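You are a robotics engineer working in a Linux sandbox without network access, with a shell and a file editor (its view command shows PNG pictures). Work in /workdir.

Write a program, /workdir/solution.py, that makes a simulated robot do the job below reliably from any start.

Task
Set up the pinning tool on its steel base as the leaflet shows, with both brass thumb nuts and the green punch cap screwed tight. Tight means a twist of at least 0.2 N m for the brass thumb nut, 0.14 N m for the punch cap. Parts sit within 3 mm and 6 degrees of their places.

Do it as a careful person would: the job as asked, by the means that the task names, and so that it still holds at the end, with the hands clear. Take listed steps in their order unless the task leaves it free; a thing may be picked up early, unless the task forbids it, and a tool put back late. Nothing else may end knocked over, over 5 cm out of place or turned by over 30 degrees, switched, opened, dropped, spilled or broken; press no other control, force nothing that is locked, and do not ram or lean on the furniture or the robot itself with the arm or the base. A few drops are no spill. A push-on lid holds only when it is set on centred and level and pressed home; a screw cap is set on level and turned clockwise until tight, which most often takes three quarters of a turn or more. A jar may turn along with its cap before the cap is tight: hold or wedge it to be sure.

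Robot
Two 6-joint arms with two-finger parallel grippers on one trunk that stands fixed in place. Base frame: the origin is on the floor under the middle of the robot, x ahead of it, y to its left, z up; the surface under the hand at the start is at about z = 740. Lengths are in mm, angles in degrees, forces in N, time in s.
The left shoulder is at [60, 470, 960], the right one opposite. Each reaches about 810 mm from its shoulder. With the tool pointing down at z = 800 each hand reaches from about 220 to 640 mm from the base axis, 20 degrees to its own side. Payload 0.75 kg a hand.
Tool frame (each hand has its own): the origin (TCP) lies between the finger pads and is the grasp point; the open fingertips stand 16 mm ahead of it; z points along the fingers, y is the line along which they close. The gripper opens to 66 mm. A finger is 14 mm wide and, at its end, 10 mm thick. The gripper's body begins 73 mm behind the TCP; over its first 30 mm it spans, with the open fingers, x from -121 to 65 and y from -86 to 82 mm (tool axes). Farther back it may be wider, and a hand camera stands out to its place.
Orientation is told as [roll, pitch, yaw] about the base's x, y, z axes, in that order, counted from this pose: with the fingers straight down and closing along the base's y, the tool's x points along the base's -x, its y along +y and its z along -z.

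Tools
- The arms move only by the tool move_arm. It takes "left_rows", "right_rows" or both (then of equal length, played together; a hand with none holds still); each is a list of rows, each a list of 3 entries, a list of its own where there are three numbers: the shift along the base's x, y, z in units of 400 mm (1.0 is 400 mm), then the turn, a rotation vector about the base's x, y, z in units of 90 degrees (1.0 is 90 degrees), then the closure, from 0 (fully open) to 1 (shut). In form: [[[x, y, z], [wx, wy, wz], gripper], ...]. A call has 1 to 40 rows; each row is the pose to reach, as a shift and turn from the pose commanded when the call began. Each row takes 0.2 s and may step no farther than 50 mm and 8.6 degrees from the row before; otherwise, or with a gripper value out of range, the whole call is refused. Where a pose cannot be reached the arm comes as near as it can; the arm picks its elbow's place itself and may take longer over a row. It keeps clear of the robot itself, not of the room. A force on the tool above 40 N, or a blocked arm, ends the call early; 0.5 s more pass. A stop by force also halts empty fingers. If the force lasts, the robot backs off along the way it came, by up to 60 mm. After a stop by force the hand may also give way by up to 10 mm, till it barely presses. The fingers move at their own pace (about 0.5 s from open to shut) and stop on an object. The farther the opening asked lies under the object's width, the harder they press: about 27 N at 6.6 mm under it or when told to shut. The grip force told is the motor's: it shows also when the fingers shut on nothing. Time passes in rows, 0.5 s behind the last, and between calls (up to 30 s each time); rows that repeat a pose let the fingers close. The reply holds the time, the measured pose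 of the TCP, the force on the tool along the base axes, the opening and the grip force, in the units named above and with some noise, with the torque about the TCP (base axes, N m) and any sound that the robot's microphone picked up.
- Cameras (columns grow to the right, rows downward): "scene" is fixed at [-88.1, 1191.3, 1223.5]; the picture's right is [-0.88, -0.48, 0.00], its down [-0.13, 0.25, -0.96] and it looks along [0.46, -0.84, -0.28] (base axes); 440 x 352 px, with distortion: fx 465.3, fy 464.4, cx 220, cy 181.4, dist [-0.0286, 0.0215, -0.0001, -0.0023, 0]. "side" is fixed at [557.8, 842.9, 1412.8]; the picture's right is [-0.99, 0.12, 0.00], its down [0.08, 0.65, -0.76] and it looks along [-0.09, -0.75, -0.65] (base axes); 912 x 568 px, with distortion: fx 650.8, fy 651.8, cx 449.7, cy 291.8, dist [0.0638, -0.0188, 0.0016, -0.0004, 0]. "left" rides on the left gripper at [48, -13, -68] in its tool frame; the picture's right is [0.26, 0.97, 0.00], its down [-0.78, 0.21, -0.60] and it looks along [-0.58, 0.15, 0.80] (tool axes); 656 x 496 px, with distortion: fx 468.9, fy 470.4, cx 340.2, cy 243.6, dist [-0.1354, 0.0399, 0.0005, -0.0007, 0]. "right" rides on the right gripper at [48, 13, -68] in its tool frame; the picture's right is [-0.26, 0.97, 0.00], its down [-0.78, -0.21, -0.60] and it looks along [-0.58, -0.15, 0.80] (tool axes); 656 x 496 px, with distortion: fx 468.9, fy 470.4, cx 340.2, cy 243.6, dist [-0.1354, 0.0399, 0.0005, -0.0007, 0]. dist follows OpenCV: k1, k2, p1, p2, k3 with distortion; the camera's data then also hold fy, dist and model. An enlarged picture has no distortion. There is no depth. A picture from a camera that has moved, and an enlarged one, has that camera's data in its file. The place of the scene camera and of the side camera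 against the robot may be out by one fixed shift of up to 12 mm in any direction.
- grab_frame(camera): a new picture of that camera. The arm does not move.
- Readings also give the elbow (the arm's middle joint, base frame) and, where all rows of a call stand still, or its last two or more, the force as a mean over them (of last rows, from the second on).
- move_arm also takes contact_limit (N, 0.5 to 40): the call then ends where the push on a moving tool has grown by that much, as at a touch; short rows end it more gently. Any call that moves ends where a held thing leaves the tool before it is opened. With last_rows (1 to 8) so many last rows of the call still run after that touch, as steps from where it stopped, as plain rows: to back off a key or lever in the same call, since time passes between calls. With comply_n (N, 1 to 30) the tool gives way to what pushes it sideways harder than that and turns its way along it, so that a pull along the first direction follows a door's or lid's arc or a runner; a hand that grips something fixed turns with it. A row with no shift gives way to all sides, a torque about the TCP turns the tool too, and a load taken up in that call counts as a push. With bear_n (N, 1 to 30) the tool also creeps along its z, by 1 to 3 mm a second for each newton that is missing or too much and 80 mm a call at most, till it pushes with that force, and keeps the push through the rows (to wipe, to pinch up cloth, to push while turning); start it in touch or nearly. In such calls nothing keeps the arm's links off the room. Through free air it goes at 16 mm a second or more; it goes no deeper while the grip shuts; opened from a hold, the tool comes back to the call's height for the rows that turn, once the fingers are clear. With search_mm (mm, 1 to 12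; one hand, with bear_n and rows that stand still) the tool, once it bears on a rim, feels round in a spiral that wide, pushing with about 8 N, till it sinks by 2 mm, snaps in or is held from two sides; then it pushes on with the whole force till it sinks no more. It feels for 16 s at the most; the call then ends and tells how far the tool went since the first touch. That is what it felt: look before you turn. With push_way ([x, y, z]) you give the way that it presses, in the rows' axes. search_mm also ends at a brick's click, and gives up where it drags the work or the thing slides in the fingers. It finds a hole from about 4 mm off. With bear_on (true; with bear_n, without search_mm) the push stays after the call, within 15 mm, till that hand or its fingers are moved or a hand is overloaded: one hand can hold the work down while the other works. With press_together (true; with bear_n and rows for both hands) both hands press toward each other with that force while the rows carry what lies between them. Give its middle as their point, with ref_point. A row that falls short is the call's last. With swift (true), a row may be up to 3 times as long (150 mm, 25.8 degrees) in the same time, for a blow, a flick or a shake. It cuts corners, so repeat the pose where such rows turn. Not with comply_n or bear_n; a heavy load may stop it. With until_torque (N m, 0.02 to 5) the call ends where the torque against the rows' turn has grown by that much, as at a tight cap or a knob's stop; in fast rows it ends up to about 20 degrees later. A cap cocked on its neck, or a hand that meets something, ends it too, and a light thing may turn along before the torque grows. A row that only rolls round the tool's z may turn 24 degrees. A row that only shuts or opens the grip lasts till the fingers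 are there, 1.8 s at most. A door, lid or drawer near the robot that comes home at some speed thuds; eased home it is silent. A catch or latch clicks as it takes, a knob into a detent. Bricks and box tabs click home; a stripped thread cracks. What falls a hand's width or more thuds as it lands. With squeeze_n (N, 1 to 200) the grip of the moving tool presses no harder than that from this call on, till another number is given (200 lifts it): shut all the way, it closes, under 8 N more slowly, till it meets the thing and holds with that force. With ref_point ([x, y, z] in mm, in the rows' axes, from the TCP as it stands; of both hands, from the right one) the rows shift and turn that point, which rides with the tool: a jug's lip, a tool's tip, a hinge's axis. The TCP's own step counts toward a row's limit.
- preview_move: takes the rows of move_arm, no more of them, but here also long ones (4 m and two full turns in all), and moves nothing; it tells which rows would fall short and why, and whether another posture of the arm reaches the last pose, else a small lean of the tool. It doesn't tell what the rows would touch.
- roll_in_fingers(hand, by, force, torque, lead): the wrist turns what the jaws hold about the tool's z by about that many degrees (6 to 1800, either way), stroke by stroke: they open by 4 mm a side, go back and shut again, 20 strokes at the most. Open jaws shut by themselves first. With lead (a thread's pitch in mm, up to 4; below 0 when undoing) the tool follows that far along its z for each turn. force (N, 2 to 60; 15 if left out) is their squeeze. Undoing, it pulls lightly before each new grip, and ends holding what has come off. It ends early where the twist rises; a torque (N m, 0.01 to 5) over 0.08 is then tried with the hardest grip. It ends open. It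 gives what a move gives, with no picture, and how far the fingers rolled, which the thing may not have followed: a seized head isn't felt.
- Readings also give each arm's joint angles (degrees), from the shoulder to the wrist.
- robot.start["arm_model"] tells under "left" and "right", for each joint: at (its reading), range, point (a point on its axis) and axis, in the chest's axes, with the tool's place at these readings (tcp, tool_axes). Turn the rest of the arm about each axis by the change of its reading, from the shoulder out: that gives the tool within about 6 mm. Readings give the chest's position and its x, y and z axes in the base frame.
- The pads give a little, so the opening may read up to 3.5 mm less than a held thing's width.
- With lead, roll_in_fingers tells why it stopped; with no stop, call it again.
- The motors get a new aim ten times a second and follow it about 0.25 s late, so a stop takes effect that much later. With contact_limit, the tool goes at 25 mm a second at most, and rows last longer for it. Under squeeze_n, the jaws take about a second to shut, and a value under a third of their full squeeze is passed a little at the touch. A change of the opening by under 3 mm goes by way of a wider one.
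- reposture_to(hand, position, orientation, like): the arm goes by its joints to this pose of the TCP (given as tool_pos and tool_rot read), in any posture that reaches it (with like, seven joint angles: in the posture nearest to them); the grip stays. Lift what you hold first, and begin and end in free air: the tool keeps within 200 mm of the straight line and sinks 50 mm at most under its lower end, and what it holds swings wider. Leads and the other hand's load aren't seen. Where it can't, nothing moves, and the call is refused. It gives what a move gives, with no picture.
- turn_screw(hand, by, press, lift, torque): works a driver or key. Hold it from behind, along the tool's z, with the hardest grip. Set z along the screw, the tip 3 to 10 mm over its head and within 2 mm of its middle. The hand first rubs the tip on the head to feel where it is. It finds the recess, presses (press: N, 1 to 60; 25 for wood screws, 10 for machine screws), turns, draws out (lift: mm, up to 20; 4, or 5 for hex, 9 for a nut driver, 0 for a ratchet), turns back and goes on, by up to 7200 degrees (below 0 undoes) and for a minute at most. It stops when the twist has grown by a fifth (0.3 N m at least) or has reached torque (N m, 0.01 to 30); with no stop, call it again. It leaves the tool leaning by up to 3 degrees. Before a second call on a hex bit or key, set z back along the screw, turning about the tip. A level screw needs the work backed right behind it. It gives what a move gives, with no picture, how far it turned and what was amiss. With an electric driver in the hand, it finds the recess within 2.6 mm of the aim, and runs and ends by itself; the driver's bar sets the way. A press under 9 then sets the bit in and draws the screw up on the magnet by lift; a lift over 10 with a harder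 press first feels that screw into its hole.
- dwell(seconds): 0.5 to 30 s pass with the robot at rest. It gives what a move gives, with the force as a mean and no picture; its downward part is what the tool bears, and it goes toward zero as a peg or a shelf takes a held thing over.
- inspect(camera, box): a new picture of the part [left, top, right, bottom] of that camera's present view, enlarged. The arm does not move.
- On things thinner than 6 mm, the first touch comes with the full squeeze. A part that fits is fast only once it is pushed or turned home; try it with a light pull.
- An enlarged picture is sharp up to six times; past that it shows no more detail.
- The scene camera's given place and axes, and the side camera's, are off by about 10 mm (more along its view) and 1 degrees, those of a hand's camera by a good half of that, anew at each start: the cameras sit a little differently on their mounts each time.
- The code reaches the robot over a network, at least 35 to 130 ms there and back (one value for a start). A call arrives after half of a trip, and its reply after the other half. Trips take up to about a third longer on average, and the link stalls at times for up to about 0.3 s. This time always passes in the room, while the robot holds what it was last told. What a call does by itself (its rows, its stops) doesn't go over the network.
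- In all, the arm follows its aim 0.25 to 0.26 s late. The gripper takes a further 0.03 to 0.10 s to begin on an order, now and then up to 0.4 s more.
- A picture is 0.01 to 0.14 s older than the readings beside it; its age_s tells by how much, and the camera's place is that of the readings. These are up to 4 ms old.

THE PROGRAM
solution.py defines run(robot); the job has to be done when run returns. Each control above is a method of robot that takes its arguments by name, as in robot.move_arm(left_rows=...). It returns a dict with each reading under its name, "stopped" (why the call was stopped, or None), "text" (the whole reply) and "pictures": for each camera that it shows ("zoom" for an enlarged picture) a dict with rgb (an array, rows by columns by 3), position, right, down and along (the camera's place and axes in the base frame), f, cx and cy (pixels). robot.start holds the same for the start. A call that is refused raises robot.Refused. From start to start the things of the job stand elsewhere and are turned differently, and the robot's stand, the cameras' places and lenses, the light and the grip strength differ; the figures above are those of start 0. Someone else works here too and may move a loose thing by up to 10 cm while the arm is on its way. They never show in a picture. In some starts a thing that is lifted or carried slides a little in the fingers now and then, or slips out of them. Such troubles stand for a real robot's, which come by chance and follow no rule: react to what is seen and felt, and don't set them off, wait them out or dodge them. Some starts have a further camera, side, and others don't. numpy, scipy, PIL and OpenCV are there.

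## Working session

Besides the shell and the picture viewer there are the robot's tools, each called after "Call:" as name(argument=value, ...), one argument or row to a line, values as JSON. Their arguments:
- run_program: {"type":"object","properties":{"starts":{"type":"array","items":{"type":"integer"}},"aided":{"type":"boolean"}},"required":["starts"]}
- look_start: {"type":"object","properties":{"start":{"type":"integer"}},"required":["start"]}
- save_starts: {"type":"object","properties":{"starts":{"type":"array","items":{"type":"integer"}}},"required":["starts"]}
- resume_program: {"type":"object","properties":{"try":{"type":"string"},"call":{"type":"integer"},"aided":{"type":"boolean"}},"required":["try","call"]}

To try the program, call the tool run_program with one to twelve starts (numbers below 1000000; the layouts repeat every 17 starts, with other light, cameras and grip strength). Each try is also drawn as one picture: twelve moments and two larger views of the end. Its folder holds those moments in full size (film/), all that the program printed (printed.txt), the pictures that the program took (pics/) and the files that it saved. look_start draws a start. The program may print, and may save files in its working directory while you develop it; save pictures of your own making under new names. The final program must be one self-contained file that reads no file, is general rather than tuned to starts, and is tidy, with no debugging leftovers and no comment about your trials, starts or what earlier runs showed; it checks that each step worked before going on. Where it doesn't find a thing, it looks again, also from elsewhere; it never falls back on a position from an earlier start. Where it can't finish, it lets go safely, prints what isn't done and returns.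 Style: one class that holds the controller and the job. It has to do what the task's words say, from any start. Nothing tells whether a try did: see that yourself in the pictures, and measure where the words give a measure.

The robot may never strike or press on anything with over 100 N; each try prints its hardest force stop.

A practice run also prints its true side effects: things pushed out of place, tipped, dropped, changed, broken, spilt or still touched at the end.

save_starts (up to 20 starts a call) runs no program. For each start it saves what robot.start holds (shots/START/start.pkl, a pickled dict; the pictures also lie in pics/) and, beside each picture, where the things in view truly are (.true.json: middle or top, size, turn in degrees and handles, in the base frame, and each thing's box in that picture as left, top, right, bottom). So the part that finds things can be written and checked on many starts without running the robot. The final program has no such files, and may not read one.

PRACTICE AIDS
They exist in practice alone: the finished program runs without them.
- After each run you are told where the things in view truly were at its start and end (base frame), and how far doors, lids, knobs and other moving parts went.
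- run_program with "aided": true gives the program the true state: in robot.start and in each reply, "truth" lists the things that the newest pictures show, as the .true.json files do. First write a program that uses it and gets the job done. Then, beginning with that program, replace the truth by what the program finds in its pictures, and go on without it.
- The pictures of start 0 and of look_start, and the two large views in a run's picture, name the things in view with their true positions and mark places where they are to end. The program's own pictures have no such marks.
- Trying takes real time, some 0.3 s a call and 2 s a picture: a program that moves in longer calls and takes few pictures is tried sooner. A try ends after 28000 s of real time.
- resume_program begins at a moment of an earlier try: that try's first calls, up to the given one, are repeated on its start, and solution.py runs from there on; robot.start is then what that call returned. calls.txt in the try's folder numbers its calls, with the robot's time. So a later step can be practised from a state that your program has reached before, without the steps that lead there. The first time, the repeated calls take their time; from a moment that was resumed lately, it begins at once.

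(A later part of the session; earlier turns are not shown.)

```bash
cd /workdir; cat src/e_find.py src/f_move.py
```

```text
    # ------------------------------------------------------------ finding things

    def loose_edges(self, views, apart=()):
        """By colour, the edges on the mat that no known thing explains, as rays and directions over the table."""
        rows = []
        for view in views:
            pixels, neighbours = edge_pixels(view)
            near = {name: cv2.blur(mask.astype(np.float32), (41, 41) if name == "mat" else (7, 7))[
                pixels[:, 1].astype(int), pixels[:, 0].astype(int)] > 0.15 for name, mask in view.colours.items()}
            camera, ray = self.camera(view)[0], rays(view, pixels)
            way = ray @ camera[:3, :3].T
            depth = (self.table - camera[2, 3]) / np.minimum(way[:, 2], -0.05)
            foot = camera[:2, 3] + way[:, :2] * depth[:, None]
            along = np.cross(np.cross(ray, rays(view, neighbours)) @ camera[:3, :3].T, Z)
            keep = near["mat"] & (depth < 520) & (np.abs(foot - [520, 80]) < [380, 640]).all(1)
            keep[keep] = ~self.cover(view, apart, 2.0)((ray * depth[:, None])[keep])
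            rows.append(np.c_[foot, way[:, :2] / way[:, 2:], np.arctan2(along[:, 1], along[:, 0]), depth,
                              np.transpose(list(near.values()))][keep])
        rows, edges = np.vstack(rows), {}
        for column, name in enumerate(views[0].colours):
            own = rows[rows[:, 6 + column] > 0]
            own = own[::len(own) // 12000 + 1]
            edges[name] = Record(foot=own[:, :2], slope=own[:, 2:4], angle=own[:, 4], length=np.sqrt(own[:, 5]))
        return edges

    @staticmethod
    def colour_share(view, kind, result):
        pixels = result.line.pixels
        inner = np.vstack([pixels + (pixels.mean(0) - pixels) * depth for depth in (0.1, 0.25)]).round().astype(int)
        return view.colours[KINDS[kind][1]][inner[:, 1], inner[:, 0]].mean()

    def judge(self, thing, T, views):
        """Tries a pose for a thing in several views; gives the support for it and the refined pose."""
        own = own_axes(T)
        covariance = own @ spread(3, 0.1, 0.1, min(8, 250 / thing.form.radius)) @ own.T
        scores, weights, colours, first = [], [], [], None
        for view in sorted(views, key=lambda view: norm(self.camera(view)[0][:3, 3] - T[:3, 3])):
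            camera, rates = self.camera(view)
            C = inv(camera) @ T
            rates = adjoint(inv(C)) @ rates
            noise = rates @ self.covariance @ rates.T
            result = self.sight(view, thing, C, covariance + noise)
            if result is None or (not scores and result.share < 0.4):
                continue
            first = first or result
            scores.append(result.score)
            weights.append(result.share * np.sqrt(result.length))
            colours.append(self.colour_share(view, thing.kind, result))
            if result.score > 0.45:
                step = covariance @ inv(np.eye(6) + result.information @ (covariance + noise))
                T, covariance = T @ twist(step @ result.pull), covariance - step @ result.information @ covariance
            if len(scores) == 6 or (len(scores) == 2 and max(scores) < 0.4):
                break
        if not scores:
            return Record(thing=thing, pose=T, score=0, views=0, colour=0, share=0)
        return Record(thing=thing, pose=T, score=np.average(scores, weights=weights), views=len(scores),
                      colour=np.average(colours, weights=weights), share=first.share, seen=first.pose)

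    def candidates(self, thing, views, edges, count):
        edges, poses = edges[KINDS[thing.kind][1]], [] if thing.last is None else [thing.last]
        if len(edges.foot) > 10:
            poses += [raised(T, self.table) for rest in RESTS.get(thing.kind, [UPRIGHT])
                      for T in vote(thing.form, rest, edges, count)]
        return [self.judge(thing, T, views) for T in poses]

    def mat_seen(self, views, places):
        """For places on the table: whether a view shows bare mat there, and whether any shows them at all."""
        points = np.c_[places, np.full(len(places), self.table)]
        bare, shown = np.zeros((2, len(points)), bool)
        for view in views:
            seen, mount = apply(inv(self.camera(view)[0]), points), self.arms[view.hand].mount
            pixels = project(view, seen)
            clear = in_picture(view, pixels) & (seen[:, 2] > 20) & (norm(seen) < 650)
            clear[clear] = ~behind_fingers(view.width, mount[:3, 3], apply(mount, seen[clear]))
            mat = cv2.blur(view.colours["mat"].astype(np.float32), (5, 5)) > 0.9
            bare[clear] |= mat[pixels[clear, 1].round().astype(int), pixels[clear, 0].round().astype(int)]
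            shown |= clear
        return bare, shown

    def find_leaflet(self, views):
        """The standing leaflet covers an oblong of the mat that is bare in front and at both sides."""
        cell, grid = 4, np.mgrid[200:1000:4, -500:700:4]
        bare, shown = self.mat_seen(views, grid.reshape(2, -1).T)
        evidence = (1.5 * bare - 0.5 * shown).astype(np.float32).reshape(grid.shape[1:])
        offsets = np.mgrid[-65:66, -65:66] * cell
        best = (0.7, None)
        for yaw in np.arange(-20, 20.1, 1):
            depth, aside = np.tensordot(rot(-yaw * DEG * Z)[:2, :2], offsets, 1)
            inside = (depth > 0) & (depth < 100) & (np.abs(aside) < 210)
            around = (depth > -24) & (depth < 100) & (np.abs(aside) < 234) & ~inside
            kernel = around / around.sum() - 2 * inside / inside.sum()
            match = cv2.filter2D(evidence, -1, kernel.astype(np.float32), borderType=cv2.BORDER_CONSTANT)
            if match.max() > best[0]:
                best = (match.max(), pose([*grid.reshape(2, -1)[:, match.argmax()], self.table]) @ spin(Z, yaw - 90))
        if best[1] is not None:
            self.set_down(self.of("leaflet")[0], best[1] @ spin(X, 54), spread(1, 1, 0.1, 0.1))

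    def find_landmark(self, views):
        """Starts off an arm's calibration with one large thing, found in a single view."""
        best = Record(merit=0)
        for view in views:
            edges = self.loose_edges([view], self.things)
            for kind in LANDMARKS:
                for found in self.candidates(self.of(kind)[0], [view], edges, 2):
                    found.view, found.merit = view, found.score * found.share**0.5 * (found.colour > 0.4)
                    best = max(best, found, key=lambda entry: entry.merit)
            if best.merit > 0.72:
                break
        if best.merit < 0.5:
            return 0
        if best.thing.pose is None:
            self.set_down(best.thing, best.pose, spread(40, 0.1, 0.1, 8))
        expected, rates = self.expect(best.view, best.thing)
        information = inv(spread(1.5, 3, 1, 1))
        self.correct(rates, Record(information=information, pull=information @ untwist(inv(expected) @ best.seen)))
        for view in sorted(views, key=lambda view: norm(view.q - best.view.q)):
            self.absorb(view)
        return best.merit

    def missing(self, kinds):
        return [thing for thing in self.things if thing.pose is None and thing.kind in kinds]

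    def find_things(self, views, voters, kinds):
        """Looks for the missing things of these kinds; the best supported find claims its place first."""
        wanted = {thing.kind: thing for thing in self.missing(kinds)}
        if not wanted:
            return
        edges = self.loose_edges(voters)
        finds = [found for kind, thing in wanted.items()
                 for found in self.candidates(thing, views, edges, 3 if kind in LANDMARKS else 6)]
        for found in sorted(finds, key=lambda found: -found.score):
            missing = self.missing([found.thing.kind])
            middle = apply(found.pose, found.thing.form.middle[None])
            free = all(distance(other.form.solids, apply(inv(other.pose), middle))[0] > 9
                       for other in self.known() if not other.holder)
            if found.score > 0.42 and free:
                self.log('find', found.thing.kind, found.pose[:2, 3], found.score, found.colour, found.views)
            if missing and free and found.score > 0.55 and found.colour > 0.4 and found.views > 1:
                self.set_down(missing[0], found.pose, spread(2, 0.1, 0.1, min(3, 100 / found.thing.form.radius)))

    def interpret(self, views):
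        """Finds what is still missing in a set of views, refining the calibration as things turn up."""
        by_hand = [[view for view in views if view.hand == hand] for hand in HANDS]
        for voters in (views, *by_hand, views):
            for kinds in (LANDMARKS, SMALL_PARTS):
                before = len(self.known())
                if voters:
                    self.find_things(views, voters, kinds)
                if len(self.known()) > before:
                    for view in views:
                        self.absorb(view)

    def survey(self):
        """Looks over the table with both hands till every thing is found and both arms are calibrated."""
        views, started = [], set()
        for number, poses in enumerate(SURVEYS):
            for hand in HANDS:
                own = []
                for entry in poses:
                    self.travel(hand, self.mirrored(hand, entry), OPEN)
                    own.append(self.take_view(hand))
                if number == 0:
                    self.set_fingers(hand, 26)
                    self.log("mount", self.calibrate_mount([own[0], self.take_view(hand), own[3], own[4]]))
                if hand in started or self.find_landmark(own[::-1]):
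                    started.add(hand)
                views += own
            usable = [view for view in views if view.hand in started]
            if usable:
                self.find_leaflet(usable)
                self.interpret(usable)
                self.reset_covariance()
                for view in sorted(usable, key=lambda view: abs(self.camera(view)[0][1, 3])):
                    self.absorb(view)
                self.find_leaflet(usable)
            if len(started) == 2 and not self.missing(KINDS):
                break
        self.views = views
        self.log("survey", [thing.name for thing in self.missing(KINDS)], [np.degrees(arm.offset) for arm in self.arms.values()])
        if len(started) < 2 or self.missing(["base", "leaflet"]):
            raise Trouble("the base or the leaflet is not found")

    def search(self, thing):
        """Looks again for a part, first from where its last known place is seen best."""
        if thing.pose is not None:
            thing.last, thing.pose = thing.pose, None
        near, thing.doubted = self.of("base")[0].pose if thing.last is None else thing.last, False

        def off_centre(station):
            hand, T = station
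            seen = (inv(T @ self.arms[hand].mount) @ near)[:3, 3]
            return norm(seen - [0, -60, 300])

        stations = [(hand, self.mirrored(hand, entry)) for entries in SURVEYS for entry in entries for hand in HANDS]
        views = []
        for hand, T in sorted(stations, key=off_centre):
            self.travel(hand, T, OPEN)
            views.append(self.take_view(hand))
            self.absorb(views[-1])
            if len(views) > 1:
                self.find_things(views, views[-2:], [thing.kind])
            if thing.pose is not None:
                break
        self.log("search", thing.name, len(views), thing.pose is not None and thing.pose[:3, 3])
        self.views += views
        return thing.pose is not None

    # ------------------------------------------------------------ moving

    @staticmethod
    def tool_reading(reply, hand):
        roll, pitch, yaw = reply[hand + "_tool_rot"]
        return pose(reply[hand + "_tool_pos"]) @ spin(Z, yaw) @ spin(Y, pitch) @ spin(X, roll) @ DOWN

    @staticmethod
    def mirrored(hand, entry):
        x, y, z, yaw, lean = entry
        side = 1 if hand == "left" else -1
        return pointing_down([x, side * y, z], side * yaw, lean)

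    def note(self, reply):
        for hand, arm in self.arms.items():
            arm.q, arm.width = inverse(hand, self.tool_reading(reply, hand)), reply[hand + "_width"]
            arm.angles, arm.force = reply[hand + "_joint angles"], np.array(reply[hand + "_ft_force"])
        return reply

    def holding_command(self, hand, q, force=0):
        """The joint commands at which the arm rests at these readings and bears down with this force."""
        return q + self.arms[hand].bias + (SAG - force) * self.point_rates(hand, q, 0 * Z)[0][2] / STIFFNESS

    def play(self, hand, commands, **options):
        """Sends joint commands as rows, in as many calls as they need; ends at a stop."""
        arm, tools = self.arms[hand], [forward(hand, q) for q in commands]
        done = 0
        while done < len(commands):
            origin, rows = forward(hand, arm.command), []
            for T in tools[done:done + 40]:
                turn = unrot(T[:3, :3] @ origin[:3, :3].T) / (90 * DEG)
                if norm(turn) > 1.7:
                    break
                rows.append([((T[:3, 3] - origin[:3, 3]) / 400).tolist(), turn.tolist(), float(arm.closure)])
            done += len(rows)
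            reply = self.note(self.robot.move_arm(**{hand + "_rows": rows}, **options))
            arm.command = commands[done - 1]
            if reply["stopped"]:
                self.log("stopped", reply["stopped"])
                arm.command, arm.aim, arm.synced = self.holding_command(hand, arm.q), arm.q, False
                break
        return reply

    def glide(self, hand, a, b, pace):
        """Joint commands from a to b, easing in and out, with rows of at most pace mm."""
        b = np.clip(b, -JOINT_STOP, JOINT_STOP)
        tools = [forward(hand, q) for q in np.linspace(a, b, 7)]
        steps = np.array([untwist(inv(T) @ U) for T, U in zip(tools, tools[1:])])
        rows = 6 * max(norm(steps[:, :3]).max() / pace, norm(steps[:, 3:]).max() / (7.5 * DEG))
        count = int(rows) + (3 if rows > 1.5 else 1)
        shares = np.minimum(np.minimum(np.arange(count) + 1, count - np.arange(count)), 2)
        return list(a + np.outer(np.cumsum(shares) / shares.sum(), b - a))

    def drive(self, hand, aims, pace=35, force=0, **options):
        """Moves through joint readings, leading each joint by its sag and by the dead band of its friction."""
        arm = self.arms[hand]
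        commands, here = [arm.command], arm.q
        for aim in aims:
            moving = np.abs(aim - here) > 0.01 * DEG
            lead = np.sign(aim - here) * SLACK
            command = np.where(moving, self.holding_command(hand, aim, force) + lead, commands[-1])
            commands += self.glide(hand, commands[-1], command, pace)
            here = aim
        arm.aim, arm.parked = here, False
        reply = self.play(hand, commands[1:], **options)
        if reply["stopped"] and not options:
            raise Trouble(f"the {hand} arm was stopped: {reply['stopped']}")
        return reply

    def learn(self, hand, gain=0.3):
        """After a move through free air, takes part of what the joints fell short into the next commands."""
        arm = self.arms[hand]
        short = norm(forward(hand, arm.aim)[:3, 3] - forward(hand, arm.q)[:3, 3])
        if short > 5 and norm(arm.force * [1, 1, arm.force[2] > 0]) > 12:
            self.bear(hand, 0)
            raise Trouble(f"the {hand} hand has met something")
        arm.bias = np.clip(arm.bias + gain * (arm.aim - arm.q), -3 * DEG, 3 * DEG)

    def bear(self, hand, force):
        """Stays where the tool is and bears down with this force."""
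        arm = self.arms[hand]
        return self.play(hand, self.glide(hand, arm.command, self.holding_command(hand, arm.q, force), 6))

    def set_fingers(self, hand, opening, rows=3, **options):
        arm = self.arms[hand]
        arm.closure = np.clip(1 - opening / OPEN, 0, 1)
        return self.play(hand, [arm.command] * rows, **options)

    def slide(self, hand, T, pace=15):
        """Moves the tool on a straight line to a pose nearby."""
        start = self.tool(hand)
        shift, turn = T[:3, 3] - start[:3, 3], unrot(start[:3, :3].T @ T[:3, :3])
        count = int(norm(shift) / 25) + 1
        self.drive(hand, [self.joints_for(hand, pose(shift * k / count) @ start @ pose(turn=turn * k / count))
                          for k in range(1, count + 1)], pace)

    def steer(self, hand, T, tolerance, point=(0, 0, 0), tries=4):
        """Brings a point of the tool to where it is at the pose T; wrist joints that are nearly right stay still."""
        arm, point = self.arms[hand], np.array([point], float)
        for attempt in range(tries + 1):
            aim = self.joints_for(hand, T)
            still = np.abs(aim - arm.q) < np.radians([0, 0, 0, 1, 1, 0.6])
            error = norm(apply(T, point) - apply(self.tool(hand), point))[0]
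            if attempt == tries or (error < tolerance and still[3:].all()):
                break
            aim[3:] = np.where(still[3:], arm.q[3:], aim[3:])
            for _ in range(2):
                rates, now = self.point_rates(hand, aim, point)
                aim[:3] += np.linalg.solve(rates[:, :3], apply(T, point)[0] - now)
            self.drive(hand, [aim], 12)
            self.learn(hand)
        self.log("steer", attempt, error)
        return error

    def point_rates(self, hand, q, point):
        """How a point of the tool moves with each joint, and where it is."""
        arm = self.arms[hand]
        tool, points, axes = chain(hand, q + arm.offset + arm.wander)
        place = apply(tool, np.reshape(point, (1, 3)))[0]
        return np.cross(axes, place - points).T, place

    def align(self, hand, T, point, tolerance=0.5, tries=6):
        """Trims the sideways place of a point of the tool with the waist and the wrist's pitch alone."""
        arm, goal = self.arms[hand], apply(T, np.array([point], float))[0]
        for attempt in range(tries + 1):
            rates, now = self.point_rates(hand, arm.q, point)
            error = (goal - now)[:2]
            self.log("  align", attempt, error, now[2] - goal[2])
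            if attempt == tries or norm(error) < tolerance + 0.06 * attempt:
                break
            rates = rates[:2, [0, 4]]
            change = np.linalg.lstsq(rates, error, rcond=None)[0]
            aim = arm.q.copy()
            aim[[0, 4]] += np.clip(change, -2 * DEG, 2 * DEG) * (np.abs(change) * norm(rates.T) > 0.6 * tolerance)
            self.drive(hand, [aim], 12)
            self.learn(hand, 0.5)
        return norm(error)

    # ------------------------------------------------------------ keeping clear

    def clearance(self, tools, balls, apart=(), on_table=0):
        """For a stack of tool poses, the least gap to the table and to the things; some balls may go near the table."""
        points = apply(tools, balls[:, :3])
        gaps = (points[..., 2] - self.table - balls[:, 3])[:, on_table:].min(1)
        low, high = points.min(1) - 70, points.max(1) + 70
        for thing in self.known() + self.planned:
            middle = apply(thing.pose, thing.form.middle[None])
            near = norm(middle - np.clip(middle, low, high)) < thing.form.radius
            if near.any() and not thing.holder and all(thing is not other for other in apart):
                local = apply(inv(thing.pose), points[near])
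                gaps[near] = np.minimum(gaps[near], (distance(thing.form.solids, local) - balls[:, 3]).min(1))
        return gaps

    def route_margin(self, hand, corners, balls):
        """How much more room than needed a path through these joint readings has; less is needed near its ends."""
        path = np.vstack([np.linspace(a, b, int(np.abs(b - a).max() / (2.5 * DEG)) + 3)
                          for a, b in zip(corners, corners[1:])])
        tools = np.array([self.tool(hand, q) for q in path])
        gaps = self.clearance(tools, balls)
        needed = np.full(len(path), 20.0)
        for end in (0, -1):
            needed = np.minimum(needed, gaps[end] - 2 + 0.25 * norm(tools[:, :3, 3] - tools[end, :3, 3]))
        return (gaps - needed).min()

    def travel(self, hand, T, opening=None):
        """Takes the tool to a pose by the lowest of a few routes that is clear."""
        arm = self.arms[hand]
        for other in HANDS:
            if other != hand:
                self.park(other)
        if not arm.synced:
            self.reposture(hand, arm.command)
        if opening is not None:
            arm.closure = 1 - opening / OPEN
        balls = hand_balls(hand, max(arm.width, opening or 0))
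        if arm.held:
            part = part_balls(arm.held.form)
            balls = np.vstack([balls, np.c_[apply(arm.held.pose, part[:, :3]), part[:, 3]]])
        ends, best = (self.tool(hand), T), (-np.inf, None)
        for lift, tuck in [(lift, tuck) for lift in (0, 25, 50, 80, 120, 170) for tuck in (0, 40, 100)]:
            height = max(end[2, 3] for end in ends) + lift
            corners = [arm.q]
            for end in ends if lift + tuck else ():
                inward = (SHOULDER[hand] - end[:3, 3]) * [1, 1, 0]
                corners.append(self.joints_for(hand, pose(inward / norm(inward) * tuck) @ raised(end, height - end[2, 3])))
            corners.append(self.joints_for(hand, T))
            if within_limits(np.reshape(corners[1:-1], (-1, 6)), 4 * DEG).all():
                best = max(best, (self.route_margin(hand, corners, balls), corners), key=lambda entry: entry[0])
            if best[0] >= 0:
                break
        self.log("travel", hand, T[:3, 3], lift, tuck, best[0])
        if best[0] < -8:
            raise Trouble(f"no clear way for the {hand} hand")
        self.drive(hand, best[1][1:], 28 if arm.held else 40)
        self.learn(hand)

    def park(self, hand):
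        arm = self.arms[hand]
        if not arm.parked:
            others = [other for other in self.arms.values() if other is not arm]
            was, others[0].parked = others[0].parked, True
            self.travel(hand, self.mirrored(hand, PARK))
            arm.parked, others[0].parked = True, was

    def reposture(self, hand, command):
        """Gives the arm its pose outright, so that its command is known again after a stop."""
        arm, T = self.arms[hand], forward(hand, command)
        R = (T @ DOWN)[:3, :3]
        angles = np.degrees([np.arctan2(R[2, 1], R[2, 2]), -np.arcsin(R[2, 0]), np.arctan2(R[1, 0], R[0, 0])])
        self.note(self.robot.reposture_to(hand=hand, position=T[:3, 3].tolist(), orientation=angles.tolist(),
                                          like=list(arm.angles)))
        arm.command, arm.synced = command, True

    def start_arms(self):
        for hand, arm in self.arms.items():
            self.reposture(hand, inverse(hand, self.mirrored(hand, PARK)))
            arm.parked = True
```

```bash
cd /workdir; cat src/g_plan.py src/h_work.py
```

```text
    # ------------------------------------------------------------ choosing grips

    def pose_costs(self, hand, tools, opening, thing, standoff=False):
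        """How ill each of an array of working poses suits an arm; infinite where it cannot be taken."""
        q, balls = self.joints_for(hand, tools), hand_balls(hand, opening)
        costs = np.full(tools.shape[:-2], np.inf)
        fits = within_limits(q) & within_limits(self.joints_for(hand, raised(tools, 30)), 3 * DEG)
        if fits.any():
            q, gaps = np.degrees(q[fits]), self.clearance(tools[fits], balls, [thing], on_table=12)
            if standoff:
                gaps = np.minimum(gaps, self.clearance(tools[fits] @ pose(-STANDOFF * Z), balls, [thing]) - 2)
            costs[fits] = ((np.maximum(58 - q[:, 2], 0) / 11) ** 2 + (np.maximum(q[:, 1] - 62, 0) / 4) ** 2
                           + (q[:, 3] / 30) ** 2 + (q[:, 5] / 120) ** 4
                           + np.where(gaps > 0.5, 12 * np.exp(-gaps / 4), np.inf))
        return costs

    def grip_poses(self, kind, T, point, axis, dip):
        """The tool poses that hold a part lying at T, in rows that differ only by its symmetry; and each row's lean."""
        place = apply(T, np.array([point], float))[0]
        if axis is None and abs(T[2, 2]) > 0.7:
            yaws = np.arange(0, 360, 6)[None] if SHAPES[kind].round else np.arange(0, 360, 20)[:, None]
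        else:
            way = np.cross(Z, T[:3, 2]) if axis is None else T[:3, :3] @ axis
            yaws = np.arctan2(-way[0], way[1]) / DEG + np.array([[0], [180]])[:2 if abs(way[2]) < 0.4 else 0]
        dip, leaning = min(dip, place[2] - self.table - 1.5), []
        for lean in LEANS:
            pads = apply(pointing_down(0 * Z, 0, lean), PAD)
            low = pads[:, 2].min()
            contact = np.average(pads, 0, np.exp(-((pads[:, 2] - low - dip) / 2.5) ** 2))
            leaning.append(pointing_down([-contact[0], 0, -low - dip], 0, lean))
        turned = np.reshape([pose(place, yaw * DEG * Z) for yaw in yaws.ravel()], (*yaws.shape, 4, 4))
        tools = turned[None] @ np.array(leaning)[:, None, None]
        return tools.reshape(-1, yaws.shape[1], 4, 4), np.repeat(LEANS, len(yaws))

    def picks(self, thing, T):
        """The ways to take a part lying at T, the cheapest first."""
        options = []
        for point, axis, width, dip, penalty in GRIPS[thing.kind]:
            tools, leans = self.grip_poses(thing.kind, T, point, axis, dip)
            opening = min(width + 14, OPEN)
            for hand in HANDS:
                costs = self.pose_costs(hand, tools, opening, thing, standoff=True)
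                options += [Record(hand=hand, grip=inv(T) @ row[own.argmin()], width=width, opening=opening,
                                   point=np.array(point, float), axis=axis, cost=own.min() + penalty + (lean / 18) ** 2)
                            for row, own, lean in zip(tools, costs, leans) if np.isfinite(own.min())]
        return sorted(options, key=lambda option: option.cost)

    def goal_costs(self, thing, option, goals):
        """The cost of putting a part, held in this way, at each of the goal poses."""
        return self.pose_costs(option.hand, goals @ option.grip, option.width + RELEASE, thing)

    def plan_carry(self, thing, T, goals, limit=np.inf):
        """The cheapest way to take a part from T to one of the goal poses with a single grip."""
        best = Record(total=np.inf)
        for option in self.picks(thing, T):
            if option.cost < min(best.total, limit):
                option.total, option.stage = option.cost + self.goal_costs(thing, option, goals).min(), None
                best = min(best, option, key=lambda entry: entry.total)
        return best

    def free_spots(self, thing, count=8):
        """Places on the bare mat where a part can be set down, those nearest to both arms first."""
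        grid = np.mgrid[260:640:20, -300:420:20].reshape(2, -1).T
        reach = max(thing.form.size[:2].max() / 2 + 5, 40)
        ring = np.array([reach * share * rot(angle * DEG * Z)[:2, 0] for share in (0.5, 1) for angle in range(0, 360, 30)])
        bare = self.mat_seen(self.views, (grid[:, None] + ring).reshape(-1, 2))[0].reshape(len(grid), -1)
        spots = np.array([pose([*place, self.table]) for place in grid])
        free = (bare.mean(1) > 0.9) & (self.clearance(spots, np.array([[0, 0, 10, reach], [0, 0, 100, 0]]), [thing], 1) > 4)
        chosen = []
        for spot in sorted(spots[free], key=lambda T: max(norm(T[:3, 3] - shoulder) for shoulder in SHOULDER.values())):
            if all(norm(spot[:3, 3] - other[:3, 3]) > 55 for other in chosen):
                chosen.append(spot)
        return chosen[:count]

    def plan_relay(self, thing, options, goals, limit=np.inf):
        """The cheapest first carry to a spot on the mat from which the goal is reached with a second grip."""
        best, rest, spots = Record(total=limit), RESTS.get(thing.kind, [UPRIGHT])[0], self.free_spots(thing)
        if not spots or not options:
            return Record(total=np.inf)
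        yaws = (0,) if thing.form.round and rest is UPRIGHT else range(0, 360, 30)
        places = np.array([spot @ spin(Z, yaw) @ rest for spot in spots for yaw in yaws])
        stages = places[:, None] @ SYMMETRIES[thing.kind]
        options = options[:10] + options[10::4]
        costs = np.array([option.cost + self.goal_costs(thing, option, stages) for option in options])
        firsts = costs.min((0, 2))
        for index in np.argsort(firsts)[:48]:
            if firsts[index] < best.total:
                total = firsts[index] + self.plan_carry(thing, places[index], goals, best.total - firsts[index]).total
                if total < best.total:
                    which, turn = np.unravel_index(costs[:, index].argmin(), costs[:, index].shape)
                    best = Record(**{**vars(options[which]), "total": total, "stage": stages[index, turn]})
        return best if best.total < limit else Record(total=np.inf)

    def plan(self, thing, goals):
        """The way to get a part to its goal: with one grip, or by way of the mat where that is clearly easier."""
        direct = self.plan_carry(thing, thing.pose, goals)
        if direct.total < 15:
            return direct
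        relay = self.plan_relay(thing, self.picks(thing, thing.pose), goals, direct.total - 7)
        return min(direct, relay, key=lambda entry: entry.total)

    def plan_early_move(self, thing):
        """A carry to the mat for a part that the half-built tool would wall in, or None."""
        now, frames = self.picks(thing, thing.pose), {"base": self.of("base")[0].pose}
        for step in STEPS:
            frames[step.kind] = frames[step.support] @ pose(step.place)
            if step.kind == thing.kind:
                break
            self.planned.append(Record(form=SHAPES[step.kind], pose=frames[step.kind], holder=None))
        later, plan = self.picks(thing, thing.pose), None
        if now and (not later or later[0].cost > now[0].cost + 7):
            plan = self.plan_relay(thing, now, raised(frames[step.kind], step.drop) @ SYMMETRIES[step.kind])
        self.planned = []
        return plan if plan and np.isfinite(plan.total) else None

    def plan_strokes(self, thing, seat):
        """The hand and the tool's poses, 6 degrees apart, of the best clockwise stroke on a seated nut or cap."""
        screw, best = SCREWS[thing.kind], Record(cost=np.inf)
        tools, leans = self.grip_poses(thing.kind, seat, screw.point, None, screw.dip)
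        tools[leans == 0, :, :2, 3] = seat[:2, 3]
        tools, lean_costs = np.tile(tools[:, ::-1], (1, 2, 1, 1)), (leans / 14) ** 2 + 2 * (leans != 0)
        for hand in HANDS:
            costs = self.pose_costs(hand, tools, screw.width + RELEASE, thing) + lean_costs[:, None]
            for count in (26, 21, 16, 11, 8):
                worst = np.lib.stride_tricks.sliding_window_view(costs, count, 1).max(2) + 200 / count
                row, first = np.unravel_index(worst.argmin(), worst.shape)
                if worst.min() < best.cost:
                    best = Record(cost=worst.min(), hand=hand, grips=inv(seat) @ tools[row, first:first + count])
        return best

    # ------------------------------------------------------------ taking and setting down

    def look(self, hand, thing, doubt):
        """Takes a picture and refines the estimate; tells whether the thing is where it is thought to be."""
        fits = self.absorb(self.take_view(hand), {thing.name: [doubt]})
        self.log("look", {name: round(result.score, 2) for name, result in fits.items() if result})
        return fits[thing.name] is not None and fits[thing.name].score > GOOD_FIT

    def look_at_loose(self, hand, thing):
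        own = own_axes(thing.pose)
        return self.look(hand, thing, own @ spread(4, 0.1, 0.3, 6) @ own.T)

    def look_at_held(self, thing):
        if not self.look(thing.holder, thing, self.in_fingers(thing, [2.5, 0.1, 2.5], [1, 6, 1])):
            raise Trouble(f"the {thing.name} is not seen in the fingers")

    @staticmethod
    def in_fingers(thing, shifts, turns):
        """Covariance of a held part's pose for shifts and turns (degrees) along the tool's axes, about the pads."""
        own = adjoint(inv(thing.pose) @ pose(9 * Z))
        return own @ np.diag(np.r_[shifts, np.radians(turns)] ** 2) @ own.T

    def take_hold(self, hand, thing, option):
        """Makes the part ride with the tool; the shut fingers have centred and squared it."""
        held = inv(self.tool(hand)) @ thing.pose
        point, across = apply(held, option.point[None])[0], held[:3, :3] @ option.grip[:3, 1]
        if option.axis is None:
            across = Y - held[:3, 2] * held[1, 2]
        held = pose(point * [1, 0, 1], np.cross(across / norm(across), Y)) @ pose(-point) @ held
        thing.pose, thing.holder, self.arms[hand].held = held, hand, thing
        self.derive(thing, held, 0, self.in_fingers(thing, [0.7, 0.25, 0.6], [0.7, 1.2, 0.7]))

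    def fetch(self, thing, option):
        """Looks at a part from near by, grips it and lifts it."""
        hand, arm = option.hand, self.arms[option.hand]
        self.travel(hand, thing.pose @ option.grip @ pose(-STANDOFF * Z), option.opening)
        for back in (16, 0):
            if not self.look_at_loose(hand, thing):
                thing.doubted = True
                raise Trouble(f"the {thing.name} is not where it was")
            T = thing.pose @ option.grip @ pose(-back * Z)
            self.slide(hand, T)
            self.learn(hand)
            self.steer(hand, T, 2.0 if back else 1.2, point=10 * Z)
        self.set_fingers(hand, 0, rows=5)
        self.log("gripped", thing.name, arm.width, option.width)
        if not -4.5 < arm.width - option.width < 2:
            self.let_go(hand, option.opening)
            raise Trouble(f"the fingers did not close on the {thing.name}")
        thing.taken = Record(**{**vars(option), "stage": thing.pose})
        self.take_hold(hand, thing, option)
        self.slide(hand, raised(self.tool(hand), 34 if thing.kind == "pillar" else 24), pace=10)
        self.learn(hand)

    def let_go(self, hand, opening):
        """Opens the fingers and lifts the hand clear."""
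        arm = self.arms[hand]
        if arm.held:
            thing, T = arm.held, self.place_of(arm.held)
            thing.holder = arm.held = None
            self.set_down(thing, T, spread(0.7, 0.7, 1, 1))
        self.set_fingers(hand, opening)
        self.slide(hand, raised(self.tool(hand), 30))
        self.learn(hand)

    def lower(self, thing, height, force, stride):
        """Feeds a held part straight down to a height, pushing harder where it sticks; gives what is left to go."""
        hand, push = thing.holder, 0
        arm, line = self.arms[hand], self.tool(hand)
        left = self.place_of(thing)[2, 3] - height
        while left > 0.8 and push <= force:
            step = min(left, stride)
            line[2, 3] = self.tool(hand)[2, 3] - step
            aim = self.joints_for(hand, line)
            aim[[0, 3, 5]] = np.where(np.abs(aim - arm.q) < 0.4 * DEG, arm.q, aim)[[0, 3, 5]]
            reply = self.drive(hand, [aim], 4 + push, push)
            before, left = left, self.place_of(thing)[2, 3] - height
            self.log("  lower", push, left, self.place_of(thing)[:2, 3], reply[hand + "_ft_force"])
            push += 3 * (before - left < 0.35 * step)
        return left

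    def hover(self, thing, goal, height):
        """The tool's pose that holds the part at this height over a goal pose."""
        return raised(goal, height) @ inv(thing.pose)

    def stage(self, thing, option):
        """Sets the held part down on the mat."""
        hand = thing.holder
        self.travel(hand, self.hover(thing, option.stage, 25))
        self.look_at_held(thing)
        self.steer(hand, self.hover(thing, option.stage, 12), 3)
        self.lower(thing, option.stage[2, 3] - 2, 0, 6)
        self.bear(hand, 0)
        place = self.place_of(thing)[:3, 3] - option.stage[:3, 3]
        self.let_go(hand, option.opening)
        self.set_down(thing, pose(place * [1, 1, 0]) @ option.stage, spread(1, 0.1, 0.1, 2))

    # ------------------------------------------------------------ fitting

    def seat_of(self, step):
        """Where a step's part is to go; springs and bar are aimed at the tops of the pillars as they stand."""
        T = self.of(step.support)[0].pose @ pose(step.place)
        if step.kind in ("spring", "bar"):
            tops = sorted((apply(pillar.pose, 85 * Z[None])[0] for pillar in self.of("pillar")),
                          key=lambda top: (top - T[:3, 3]) @ T[:3, 0])
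            if step.kind == "spring":
                T[:2, 3] = tops[int(step.place[0] > 0)][:2]
            else:
                way = tops[1] - tops[0]
                T = pose([*np.mean(tops, 0)[:2], T[2, 3]], np.arctan2(way[1], way[0]) * Z)
        return T

    def engage(self, thing, step, option):
        """Brings the held part over its pin or hole and feels it in."""
        hand, option.grip = thing.holder, inv(thing.pose)
        turns = SYMMETRIES[step.kind]
        turn = turns[self.goal_costs(thing, option, raised(self.seat_of(step), step.drop) @ turns).argmin()]
        self.travel(hand, self.hover(thing, self.seat_of(step) @ turn, step.entry + 24))
        for attempt in range(5):
            self.look_at_held(thing)
            for height in (step.entry + 13, step.entry + 4):
                T = self.hover(thing, self.seat_of(step) @ turn, height)
                self.slide(hand, T, pace=8)
                self.learn(hand)
                self.steer(hand, T, 2.5, thing.pose[:3, 3], 2)
            self.look_at_held(thing)
            self.align(hand, self.hover(thing, self.seat_of(step) @ turn, step.entry + 4), thing.pose[:3, 3])
            self.log("seat", self.seat_of(step)[:3, 3], "part", untwist(inv(self.seat_of(step) @ turn) @ self.place_of(thing)) * [1, 1, 1, 57, 57, 57])
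            if self.lower(thing, self.seat_of(step)[2, 3] + step.entry - 6, 6, 5) < 3:
                return
            self.slide(hand, raised(self.tool(hand), 20))
            self.learn(hand)
        raise Trouble(f"the {thing.name} does not go in")

    def misplacement(self, thing, step):
        """How far a part is from its place: sideways, upward, and in degrees."""
        seat = self.of(step.support)[0].pose @ pose(step.place)
        errors = np.array([untwist(inv(seat @ turn) @ thing.pose) for turn in SYMMETRIES[step.kind]])
        error = errors[norm(errors[:, 3:]).argmin()]
        return norm(error[:2]), error[2], norm(error[3:5] if thing.form.round else error[3:]) / DEG

    def insert(self, thing, step, option):
        """Fits the held part, lets go of it and checks by sight that it sits in its place."""
        hand, support = thing.holder, self.of(step.support)[0]
        self.engage(thing, step, option)
        rest = SCREWS[step.kind].thread if step.kind in SCREWS else 0
        left = self.lower(thing, self.seat_of(step)[2, 3] + rest + step.drop - 0.5, 9, 12)
        self.bear(hand, 0)
        held = inv(support.pose) @ self.place_of(thing)
        self.log("seated", thing.name, left, held[:3, 3])
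        self.let_go(hand, option.width + RELEASE)
        seat = raised(support.pose @ pose(step.place), rest + left * (left > 3))
        self.set_down(thing, seat @ spin(Z, np.arctan2(held[1, 0], held[0, 0]) / DEG), spread(0.5, 0.7, 0.7, 2), support)
        thing.placed = True
        self.jog_base()
        seen = self.look(hand, thing, spread(0.5, 6, 2, 4))
        aside, above, degrees = self.misplacement(thing, step)
        self.log("placed", thing.name, seen, aside, above, degrees)
        if not seen or aside > 2.5 or above > rest + 2.5 or degrees > 4.5:
            thing.placed, thing.doubted = False, not seen
            raise Trouble(f"the {thing.name} does not sit in its place")

    def sweep(self, hand, tools, **options):
        """Moves each joint by as much as it changes along these poses of the tool."""
        joints = self.joints_for(hand, tools)
        return self.drive(hand, self.arms[hand].q + joints[1:] - joints[0], **options)

    def twist_felt(self, hand, reply):
        return -np.dot(reply[hand + "_wrist_torque"], self.tool_reading(reply, hand)[:3, 2])

    def wring(self, hand, tools, enough):
        """Turns on in small steps till the wrist feels enough twist; gives the most that it felt."""
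        most = 0
        for step in range(min(len(tools) - 1, 14)):
            most = max(most, self.twist_felt(hand, self.sweep(hand, tools[step:step + 2], until_torque=1)))
            self.log("  wring", step, most, self.arms[hand].width)
            if most > enough:
                break
        return most

    def tighten(self, thing, step):
        """Turns a nut or cap that stands on its thread, stroke by stroke, till it has taken the twist asked for."""
        screw, plan = SCREWS[thing.kind], self.plan_strokes(thing, self.seat_of(step))
        if not np.isfinite(plan.cost):
            raise Trouble(f"the {thing.name} cannot be turned from any side")
        hand, arm, height = plan.hand, self.arms[plan.hand], np.clip(self.misplacement(thing, step)[1], 0, 10)
        self.travel(hand, raised(self.seat_of(step), height + 25) @ plan.grips[0], screw.width + RELEASE)
        self.look(hand, thing, spread(0.5, 3, 2, 4))
        self.slide(hand, raised(self.seat_of(step), height) @ plan.grips[0], pace=8)
        support, frictions, twists, snug = self.of(step.support)[0], [0.07], [0], False
        for stroke in range(650 // len(plan.grips)):
            heights = np.linspace(height, max(height - len(plan.grips) / 30, 0), len(plan.grips))
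            tools = np.array([raised(self.seat_of(step), z) @ grip for z, grip in zip(heights, plan.grips)])
            self.learn(hand)
            self.steer(hand, tools[0], 2.2, 10 * Z, 3)
            reply = self.set_fingers(hand, 0, rows=4)
            if not -4.5 < arm.width - screw.width < 2:
                self.let_go(hand, screw.width + RELEASE)
                raise Trouble(f"the fingers did not close on the {thing.name}")
            width, before = arm.width, inv(self.seat_of(step)) @ self.tool(hand) @ inv(plan.grips[0])
            if snug:
                twists.append(self.wring(hand, tools, 1.3 * screw.tight + np.median(frictions)) - np.median(frictions))
                snug = twists[-1] > 0.5 * screw.tight
            else:
                reply = self.sweep(hand, tools, until_torque=0.8 * screw.tight)
                snug = bool(reply["stopped"])
                frictions += [] if snug else [self.twist_felt(hand, reply)]
            self.log("stroke", stroke, height, before[:3, 3], width, self.twist_felt(hand, reply), reply[hand + "_gripper_force"], twists)
            self.set_fingers(hand, screw.width + RELEASE, rows=2)
            if max(twists) > 1.2 * screw.tight or sum(twist > 0.5 * screw.tight for twist in twists) > 3:
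                break
            height = heights[-1]
            if stroke % 5 == 4:
                self.jog_base()
                self.set_down(thing, raised(self.seat_of(step), height), spread(0.4, 2, 0.7, 2), support)
                self.look(hand, thing, spread(0.5, 3, 2, 4))
                self.log("progress", self.misplacement(thing, step))
            done = norm(self.joints_for(hand, tools) - arm.q).argmin()
            if done:
                self.sweep(hand, raised(self.seat_of(step), height) @ plan.grips[done::-1])
        self.let_go(hand, screw.width + RELEASE)
        self.set_down(thing, self.seat_of(step), spread(0.4, 1, 0.7, 2), support)
        self.jog_base()
        seen = self.look(hand, thing, spread(0.5, 6, 2, 4))
        self.log("tightened", thing.name, twists, seen, self.misplacement(thing, step))
        if max(twists) < screw.tight:
            raise Trouble(f"the {thing.name} is not tight")

    # ------------------------------------------------------------ the job

    def recover(self):
        """After a mishap: puts back what a hand still holds, and notes what it has lost."""
        for hand, arm in self.arms.items():
            thing = arm.held
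            if self.tool(hand)[2, 3] < self.table + 150:
                self.slide(hand, raised(self.tool(hand), 30))
            if thing and arm.width > thing.taken.width - 6:
                self.stage(thing, thing.taken)
            elif thing:
                thing.last, thing.pose, thing.holder, arm.held = self.place_of(thing), None, None, None

    def place_part(self, step):
        """Brings a loose part of the step's kind to its place, by way of the mat if need be; gives it once it is there."""
        for thing in self.things:
            lost = thing.pose is None and thing.kind == step.kind
            if lost or (thing.doubted and not thing.placed and thing.kind in GRIPS):
                self.search(thing)
        goals = raised(self.seat_of(step), step.drop) @ SYMMETRIES[step.kind]
        loose = [thing for thing in self.of(step.kind) if not thing.placed and thing.pose is not None]
        if not loose:
            raise Trouble(f"the {step.kind} is not found")
        thing = min(loose, key=lambda thing: self.plan_carry(thing, thing.pose, goals).total)
        option = self.plan(thing, goals)
        if not np.isfinite(option.total):
            raise Trouble(f"the {thing.name} is out of reach")
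        self.log("plan", thing.name, option.hand, option.total, option.stage is not None, np.degrees(self.joints_for(option.hand, thing.pose @ option.grip)))
        self.fetch(thing, option)
        if option.stage is None:
            self.insert(thing, step, option)
            return thing
        self.stage(thing, option)

    def do_step(self, step):
        thing, mishaps = None, 0
        while True:
            try:
                thing = thing or self.place_part(step)
                if thing and step.kind in SCREWS:
                    self.tighten(thing, step)
                if thing:
                    return
            except Trouble as trouble:
                self.log("TROUBLE", trouble)
                mishaps += 1
                if mishaps > self.patience:
                    raise
                self.recover()

    def move_early(self):
        for thing in self.known():
            option = self.plan_early_move(thing) if thing.kind in GRIPS else None
            if option:
                self.fetch(thing, option)
                self.stage(thing, option)
```

```bash
cd /workdir; cat dev/harness.py; cat solution.py; cat dev/lg.sh; cat dev/build.py; cat dev/off.py; ls runs; ls runs/017_start9 | head -30
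```

```text
import sys,pickle,time,traceback,os
os.environ.setdefault('OMP_NUM_THREADS','1')
sys.path[:0]=['/workdir','/workdir/dev']
from main import *
import main
cv2.setNumThreads(1)
np.set_printoptions(precision=2,suppress=True,linewidth=220)
NAME={'tool base':'base','nest block':'nest','anvil bush':'bush','strap clamp':'clamp','brass thumb nut':'nut','guide pillar':'pillar','die spring':'spring','top bar':'bar','punch':'punch','punch cap':'cap','leaflet':'leaflet'}
class Rec:
    def __init__(s,robot,n=0): s._r=robot; s.start=robot.start; s.Refused=robot.Refused; s.n=n; s.L=[]; s.f=open('log.txt','w',buffering=1); s.truth=[]; s.t=0
    def __getattr__(s,name):
        def call(**kw):
            rep=getattr(s._r,name)(**kw); s.n+=1; s.t=rep.get('t',s.t)
            d={k:v for k,v in rep.items() if k!='pictures'}; d['pics']={c:{k:v for k,v in p.items() if k!='rgb'} for c,p in rep.get('pictures',{}).items()}
            d.update(name=name,n=s.n,kw=kw); s.L.append(d)
            if rep.get('truth'): s.truth=rep['truth']
            txt=rep.get('text','')
            extra=[l for l in txt.split('\n') if l and not l.startswith(('t:','left_','right_','chest','truth','stops so far')) and 'joints allow' not in l]
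            if name!='grab_frame' and extra: s.f.write(f'{s.n} TEXT {extra}\n')
            return rep
        return call
def fmt(w):
    if isinstance(w,(float,np.floating)): return f'{w:.2f}'
    return str(w).replace('np.float64','').replace('\n',' ')
def snapshot(job): return pickle.dumps((job.arms,job.things,job.table,job.covariance))
class Dev(PinningToolJob):
    patience=0
    def debug_stroke(s,hand,k): pass
    def log(s,*w): s.robot.f.write(f'{s.robot.n} '+' '.join(fmt(x) for x in w)+'\n')
    def play(s,hand,commands,*a,**k):
        r=super().play(hand,commands,*a,**k); arm=s.arms[hand]
        s.robot.L[-1]['ctl']=dict(hand=hand,command=commands[-1].copy(),q=arm.q.copy(),aim=arm.aim.copy(),bias=arm.bias.copy(),off=arm.offset+arm.wander,held=arm.held and arm.held.name)
        return r
    def absorb(s,view,doubts=None):
        r=super().absorb(view,doubts)
        if doubts is not None: s.robot.L[-1]['state']=snapshot(s); s.robot.L[-1]['view']={k:v for k,v in vars(view).items() if k not in('rgb','field','colours')}
        return r
    def truth(s,kinds=None):
        s.log('TRUTH',[(NAME[t['name']],t['centre'],t['yaw'],t['tilt'],t['foot_top_z']) for t in s.robot.truth if t['name'] in NAME and (not kinds or NAME[t['name']] in kinds)])
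    def checkpoint(s,tag):
        s.log('CHECKPOINT',tag,'t',s.robot.t,'cpu',time.process_time())
        d={k:v for k,v in vars(s).items() if k not in('robot','views')}
        if s.views and not os.path.exists('views.pkl'): pickle.dump([Record(**{**vars(v),'field':None,'colours':None}) for v in s.views],open('views.pkl','wb'))
        pickle.dump(d,open(f'ck_{s.robot.n}.pkl','wb')); pickle.dump(s.robot.L,open('log.pkl','wb'))
    @classmethod
    def resume(cls,robot,run,n):
        s=cls.__new__(cls); vars(s).update(pickle.load(open(f'/workdir/runs/{run}/ck_{n}.pkl','rb'))); s.robot=Rec(robot,n)
        s.views=pickle.load(open(f'/workdir/runs/{run}/views.pkl','rb'))
        for v in s.views: v.field,v.colours=edge_field(v.rgb),colour_masks(v.rgb)
        for h,a in s.arms.items():
            for k,v in dict(synced=True,angles=robot.start[h+'_joint angles'],force=np.zeros(3)).items(): vars(a).setdefault(k,v)
        for t in s.things:
            t.form=SHAPES[t.kind]
            for k,v in dict(last=None,doubted=False).items(): vars(t).setdefault(k,v)
        return s
def guarded(job,f):
    try: f()
    except Exception: tb=traceback.format_exc(); job.log(tb); print(tb[-600:])
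    job.checkpoint('end')
import sys; sys.path.insert(0,'/workdir/dev')
from harness import *
def run(robot):
    job=Dev.resume(robot,'014_start9',304)
    def f():
        for a in job.arms.values(): a.bias=np.zeros(6)
        job.arms['left'].synced=False
        job.set_fingers('left',37); a=job.arms['left']; a.command=a.command+np.radians([0,-.74,-.65,0,0,-.9])
        job.let_go('left',37); t=job.of('nut')[1]; b=job.of('base')[0]
        job.set_down(t,b.pose@pose(STEPS[4].place),spread(.4,1,.7,2),b); job.jog_base(); job.look('left',t,spread(.5,6,2,4))
        for i,step in list(enumerate(STEPS))[5:]:
            job.do_step(step); job.truth([step.kind,'base']); job.checkpoint(i)
    guarded(job,f)
#!/bin/bash
# lg.sh run [from] [to] [exclude regex]
grep -v "travel${4:+\|$4}" /workdir/runs/$1/log.txt | awk -v a=${2:-0} -v b=${3:-99999} '$1>=a && $1<=b' | sed -e "s/\.0\([],]\)/\1/g" -e 's/  */ /g' -e "s/[(']//g" -e "s/)//g" | cut -c1-${W:-220}
import glob
open('/workdir/main.py','w').write(''.join(open(f).read() for f in sorted(glob.glob('/workdir/src/*.py'))))
import sys,glob,pickle,json,time; sys.path[:0]=['/workdir','/workdir/dev']
from main import *
import main
from vis0 import grid
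np.set_printoptions(precision=2,suppress=True,linewidth=200)
NAME={'tool base':'base','nest block':'nest','anvil bush':'bush','strap clamp':'clamp','brass thumb nut':'nut','guide pillar':'pillar','die spring':'spring','top bar':'bar','punch':'punch','punch cap':'cap','leaflet':'leaflet'}
def load(run,cls=PinningToolJob):
    L=pickle.load(open(run+'/log.pkl','rb')); fs=sorted(f for f in glob.glob(run+'/pics/*.png') if '/000_' not in f)
    job=cls(Record(start={**L[0],'pictures':L[0]['pics']})); V=[]; k=0; truth={}
    for d in L:
        for t in d.get('truth',[]):
            if t['name'] in NAME: truth[(NAME[t['name']],tuple(t['centre']))]=t
        if d is L[0]: continue
        for h in HANDS:
            if h+'_width' in d: job.arms[h].width=d[h+'_width']
        for c,p in d['pics'].items():
            v=job.make_view(c,dict(p,rgb=cv2.imread(fs[k])[...,::-1].copy())); v.file=fs[k]; V.append(v); k+=1
    return job,V,[(k[0],t) for k,t in truth.items()]
def true_pose(kind,t):
    c=t['centre']
    if kind=='punch': return pose([c[0],c[1],740])@spin(Z,t['yaw']-90)@RESTS['punch'][0]
    return pose([c[0],c[1],t['foot_top_z'][0]])@spin(Z,t['yaw'])
def draw(job,v,items=None,scale=1,gamma=.8):
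    im=cv2.resize((255*(v.rgb[...,::-1]/255.)**gamma).astype(np.uint8),None,fx=scale,fy=scale,interpolation=cv2.INTER_CUBIC if scale>1 else cv2.INTER_AREA); cam=job.camera(v)[0]
    if items is None: items=[(t.form,(inv(job.arms[v.hand].mount) if t.holder else inv(cam))@t.pose,job.cover(v,[t]),(255,0,255)) for t in job.known() if t.holder in(None,v.hand)]
    for form,C,cov,col in items:
        for u in trace(v,form,C,cov).pixels: cv2.circle(im,tuple(np.round(((u+.5)*scale-.5)*8).astype(int).tolist()),5,col,-1,cv2.LINE_AA,3)
    return im
002_start9
003_start10
003_start9
004_start9
005_start9
006_start10
006_start9
007_start9
008_start9
009_start0
009_start12
009_start14
009_start16
009_start3
009_start4
009_start7
010_start6
010_start9
011_start9
012_start9
013_start9
014_start9
015_start9
016_start9
017_start9
calls.txt
ck_430.pkl
ck_461.pkl
ck_493.pkl
ck_523.pkl
ck_555.pkl
ck_611.pkl
ck_642.pkl
ck_680.pkl
film
film.png
log.pkl
log.txt
pics
printed.txt
solution.py
views.pkl
```

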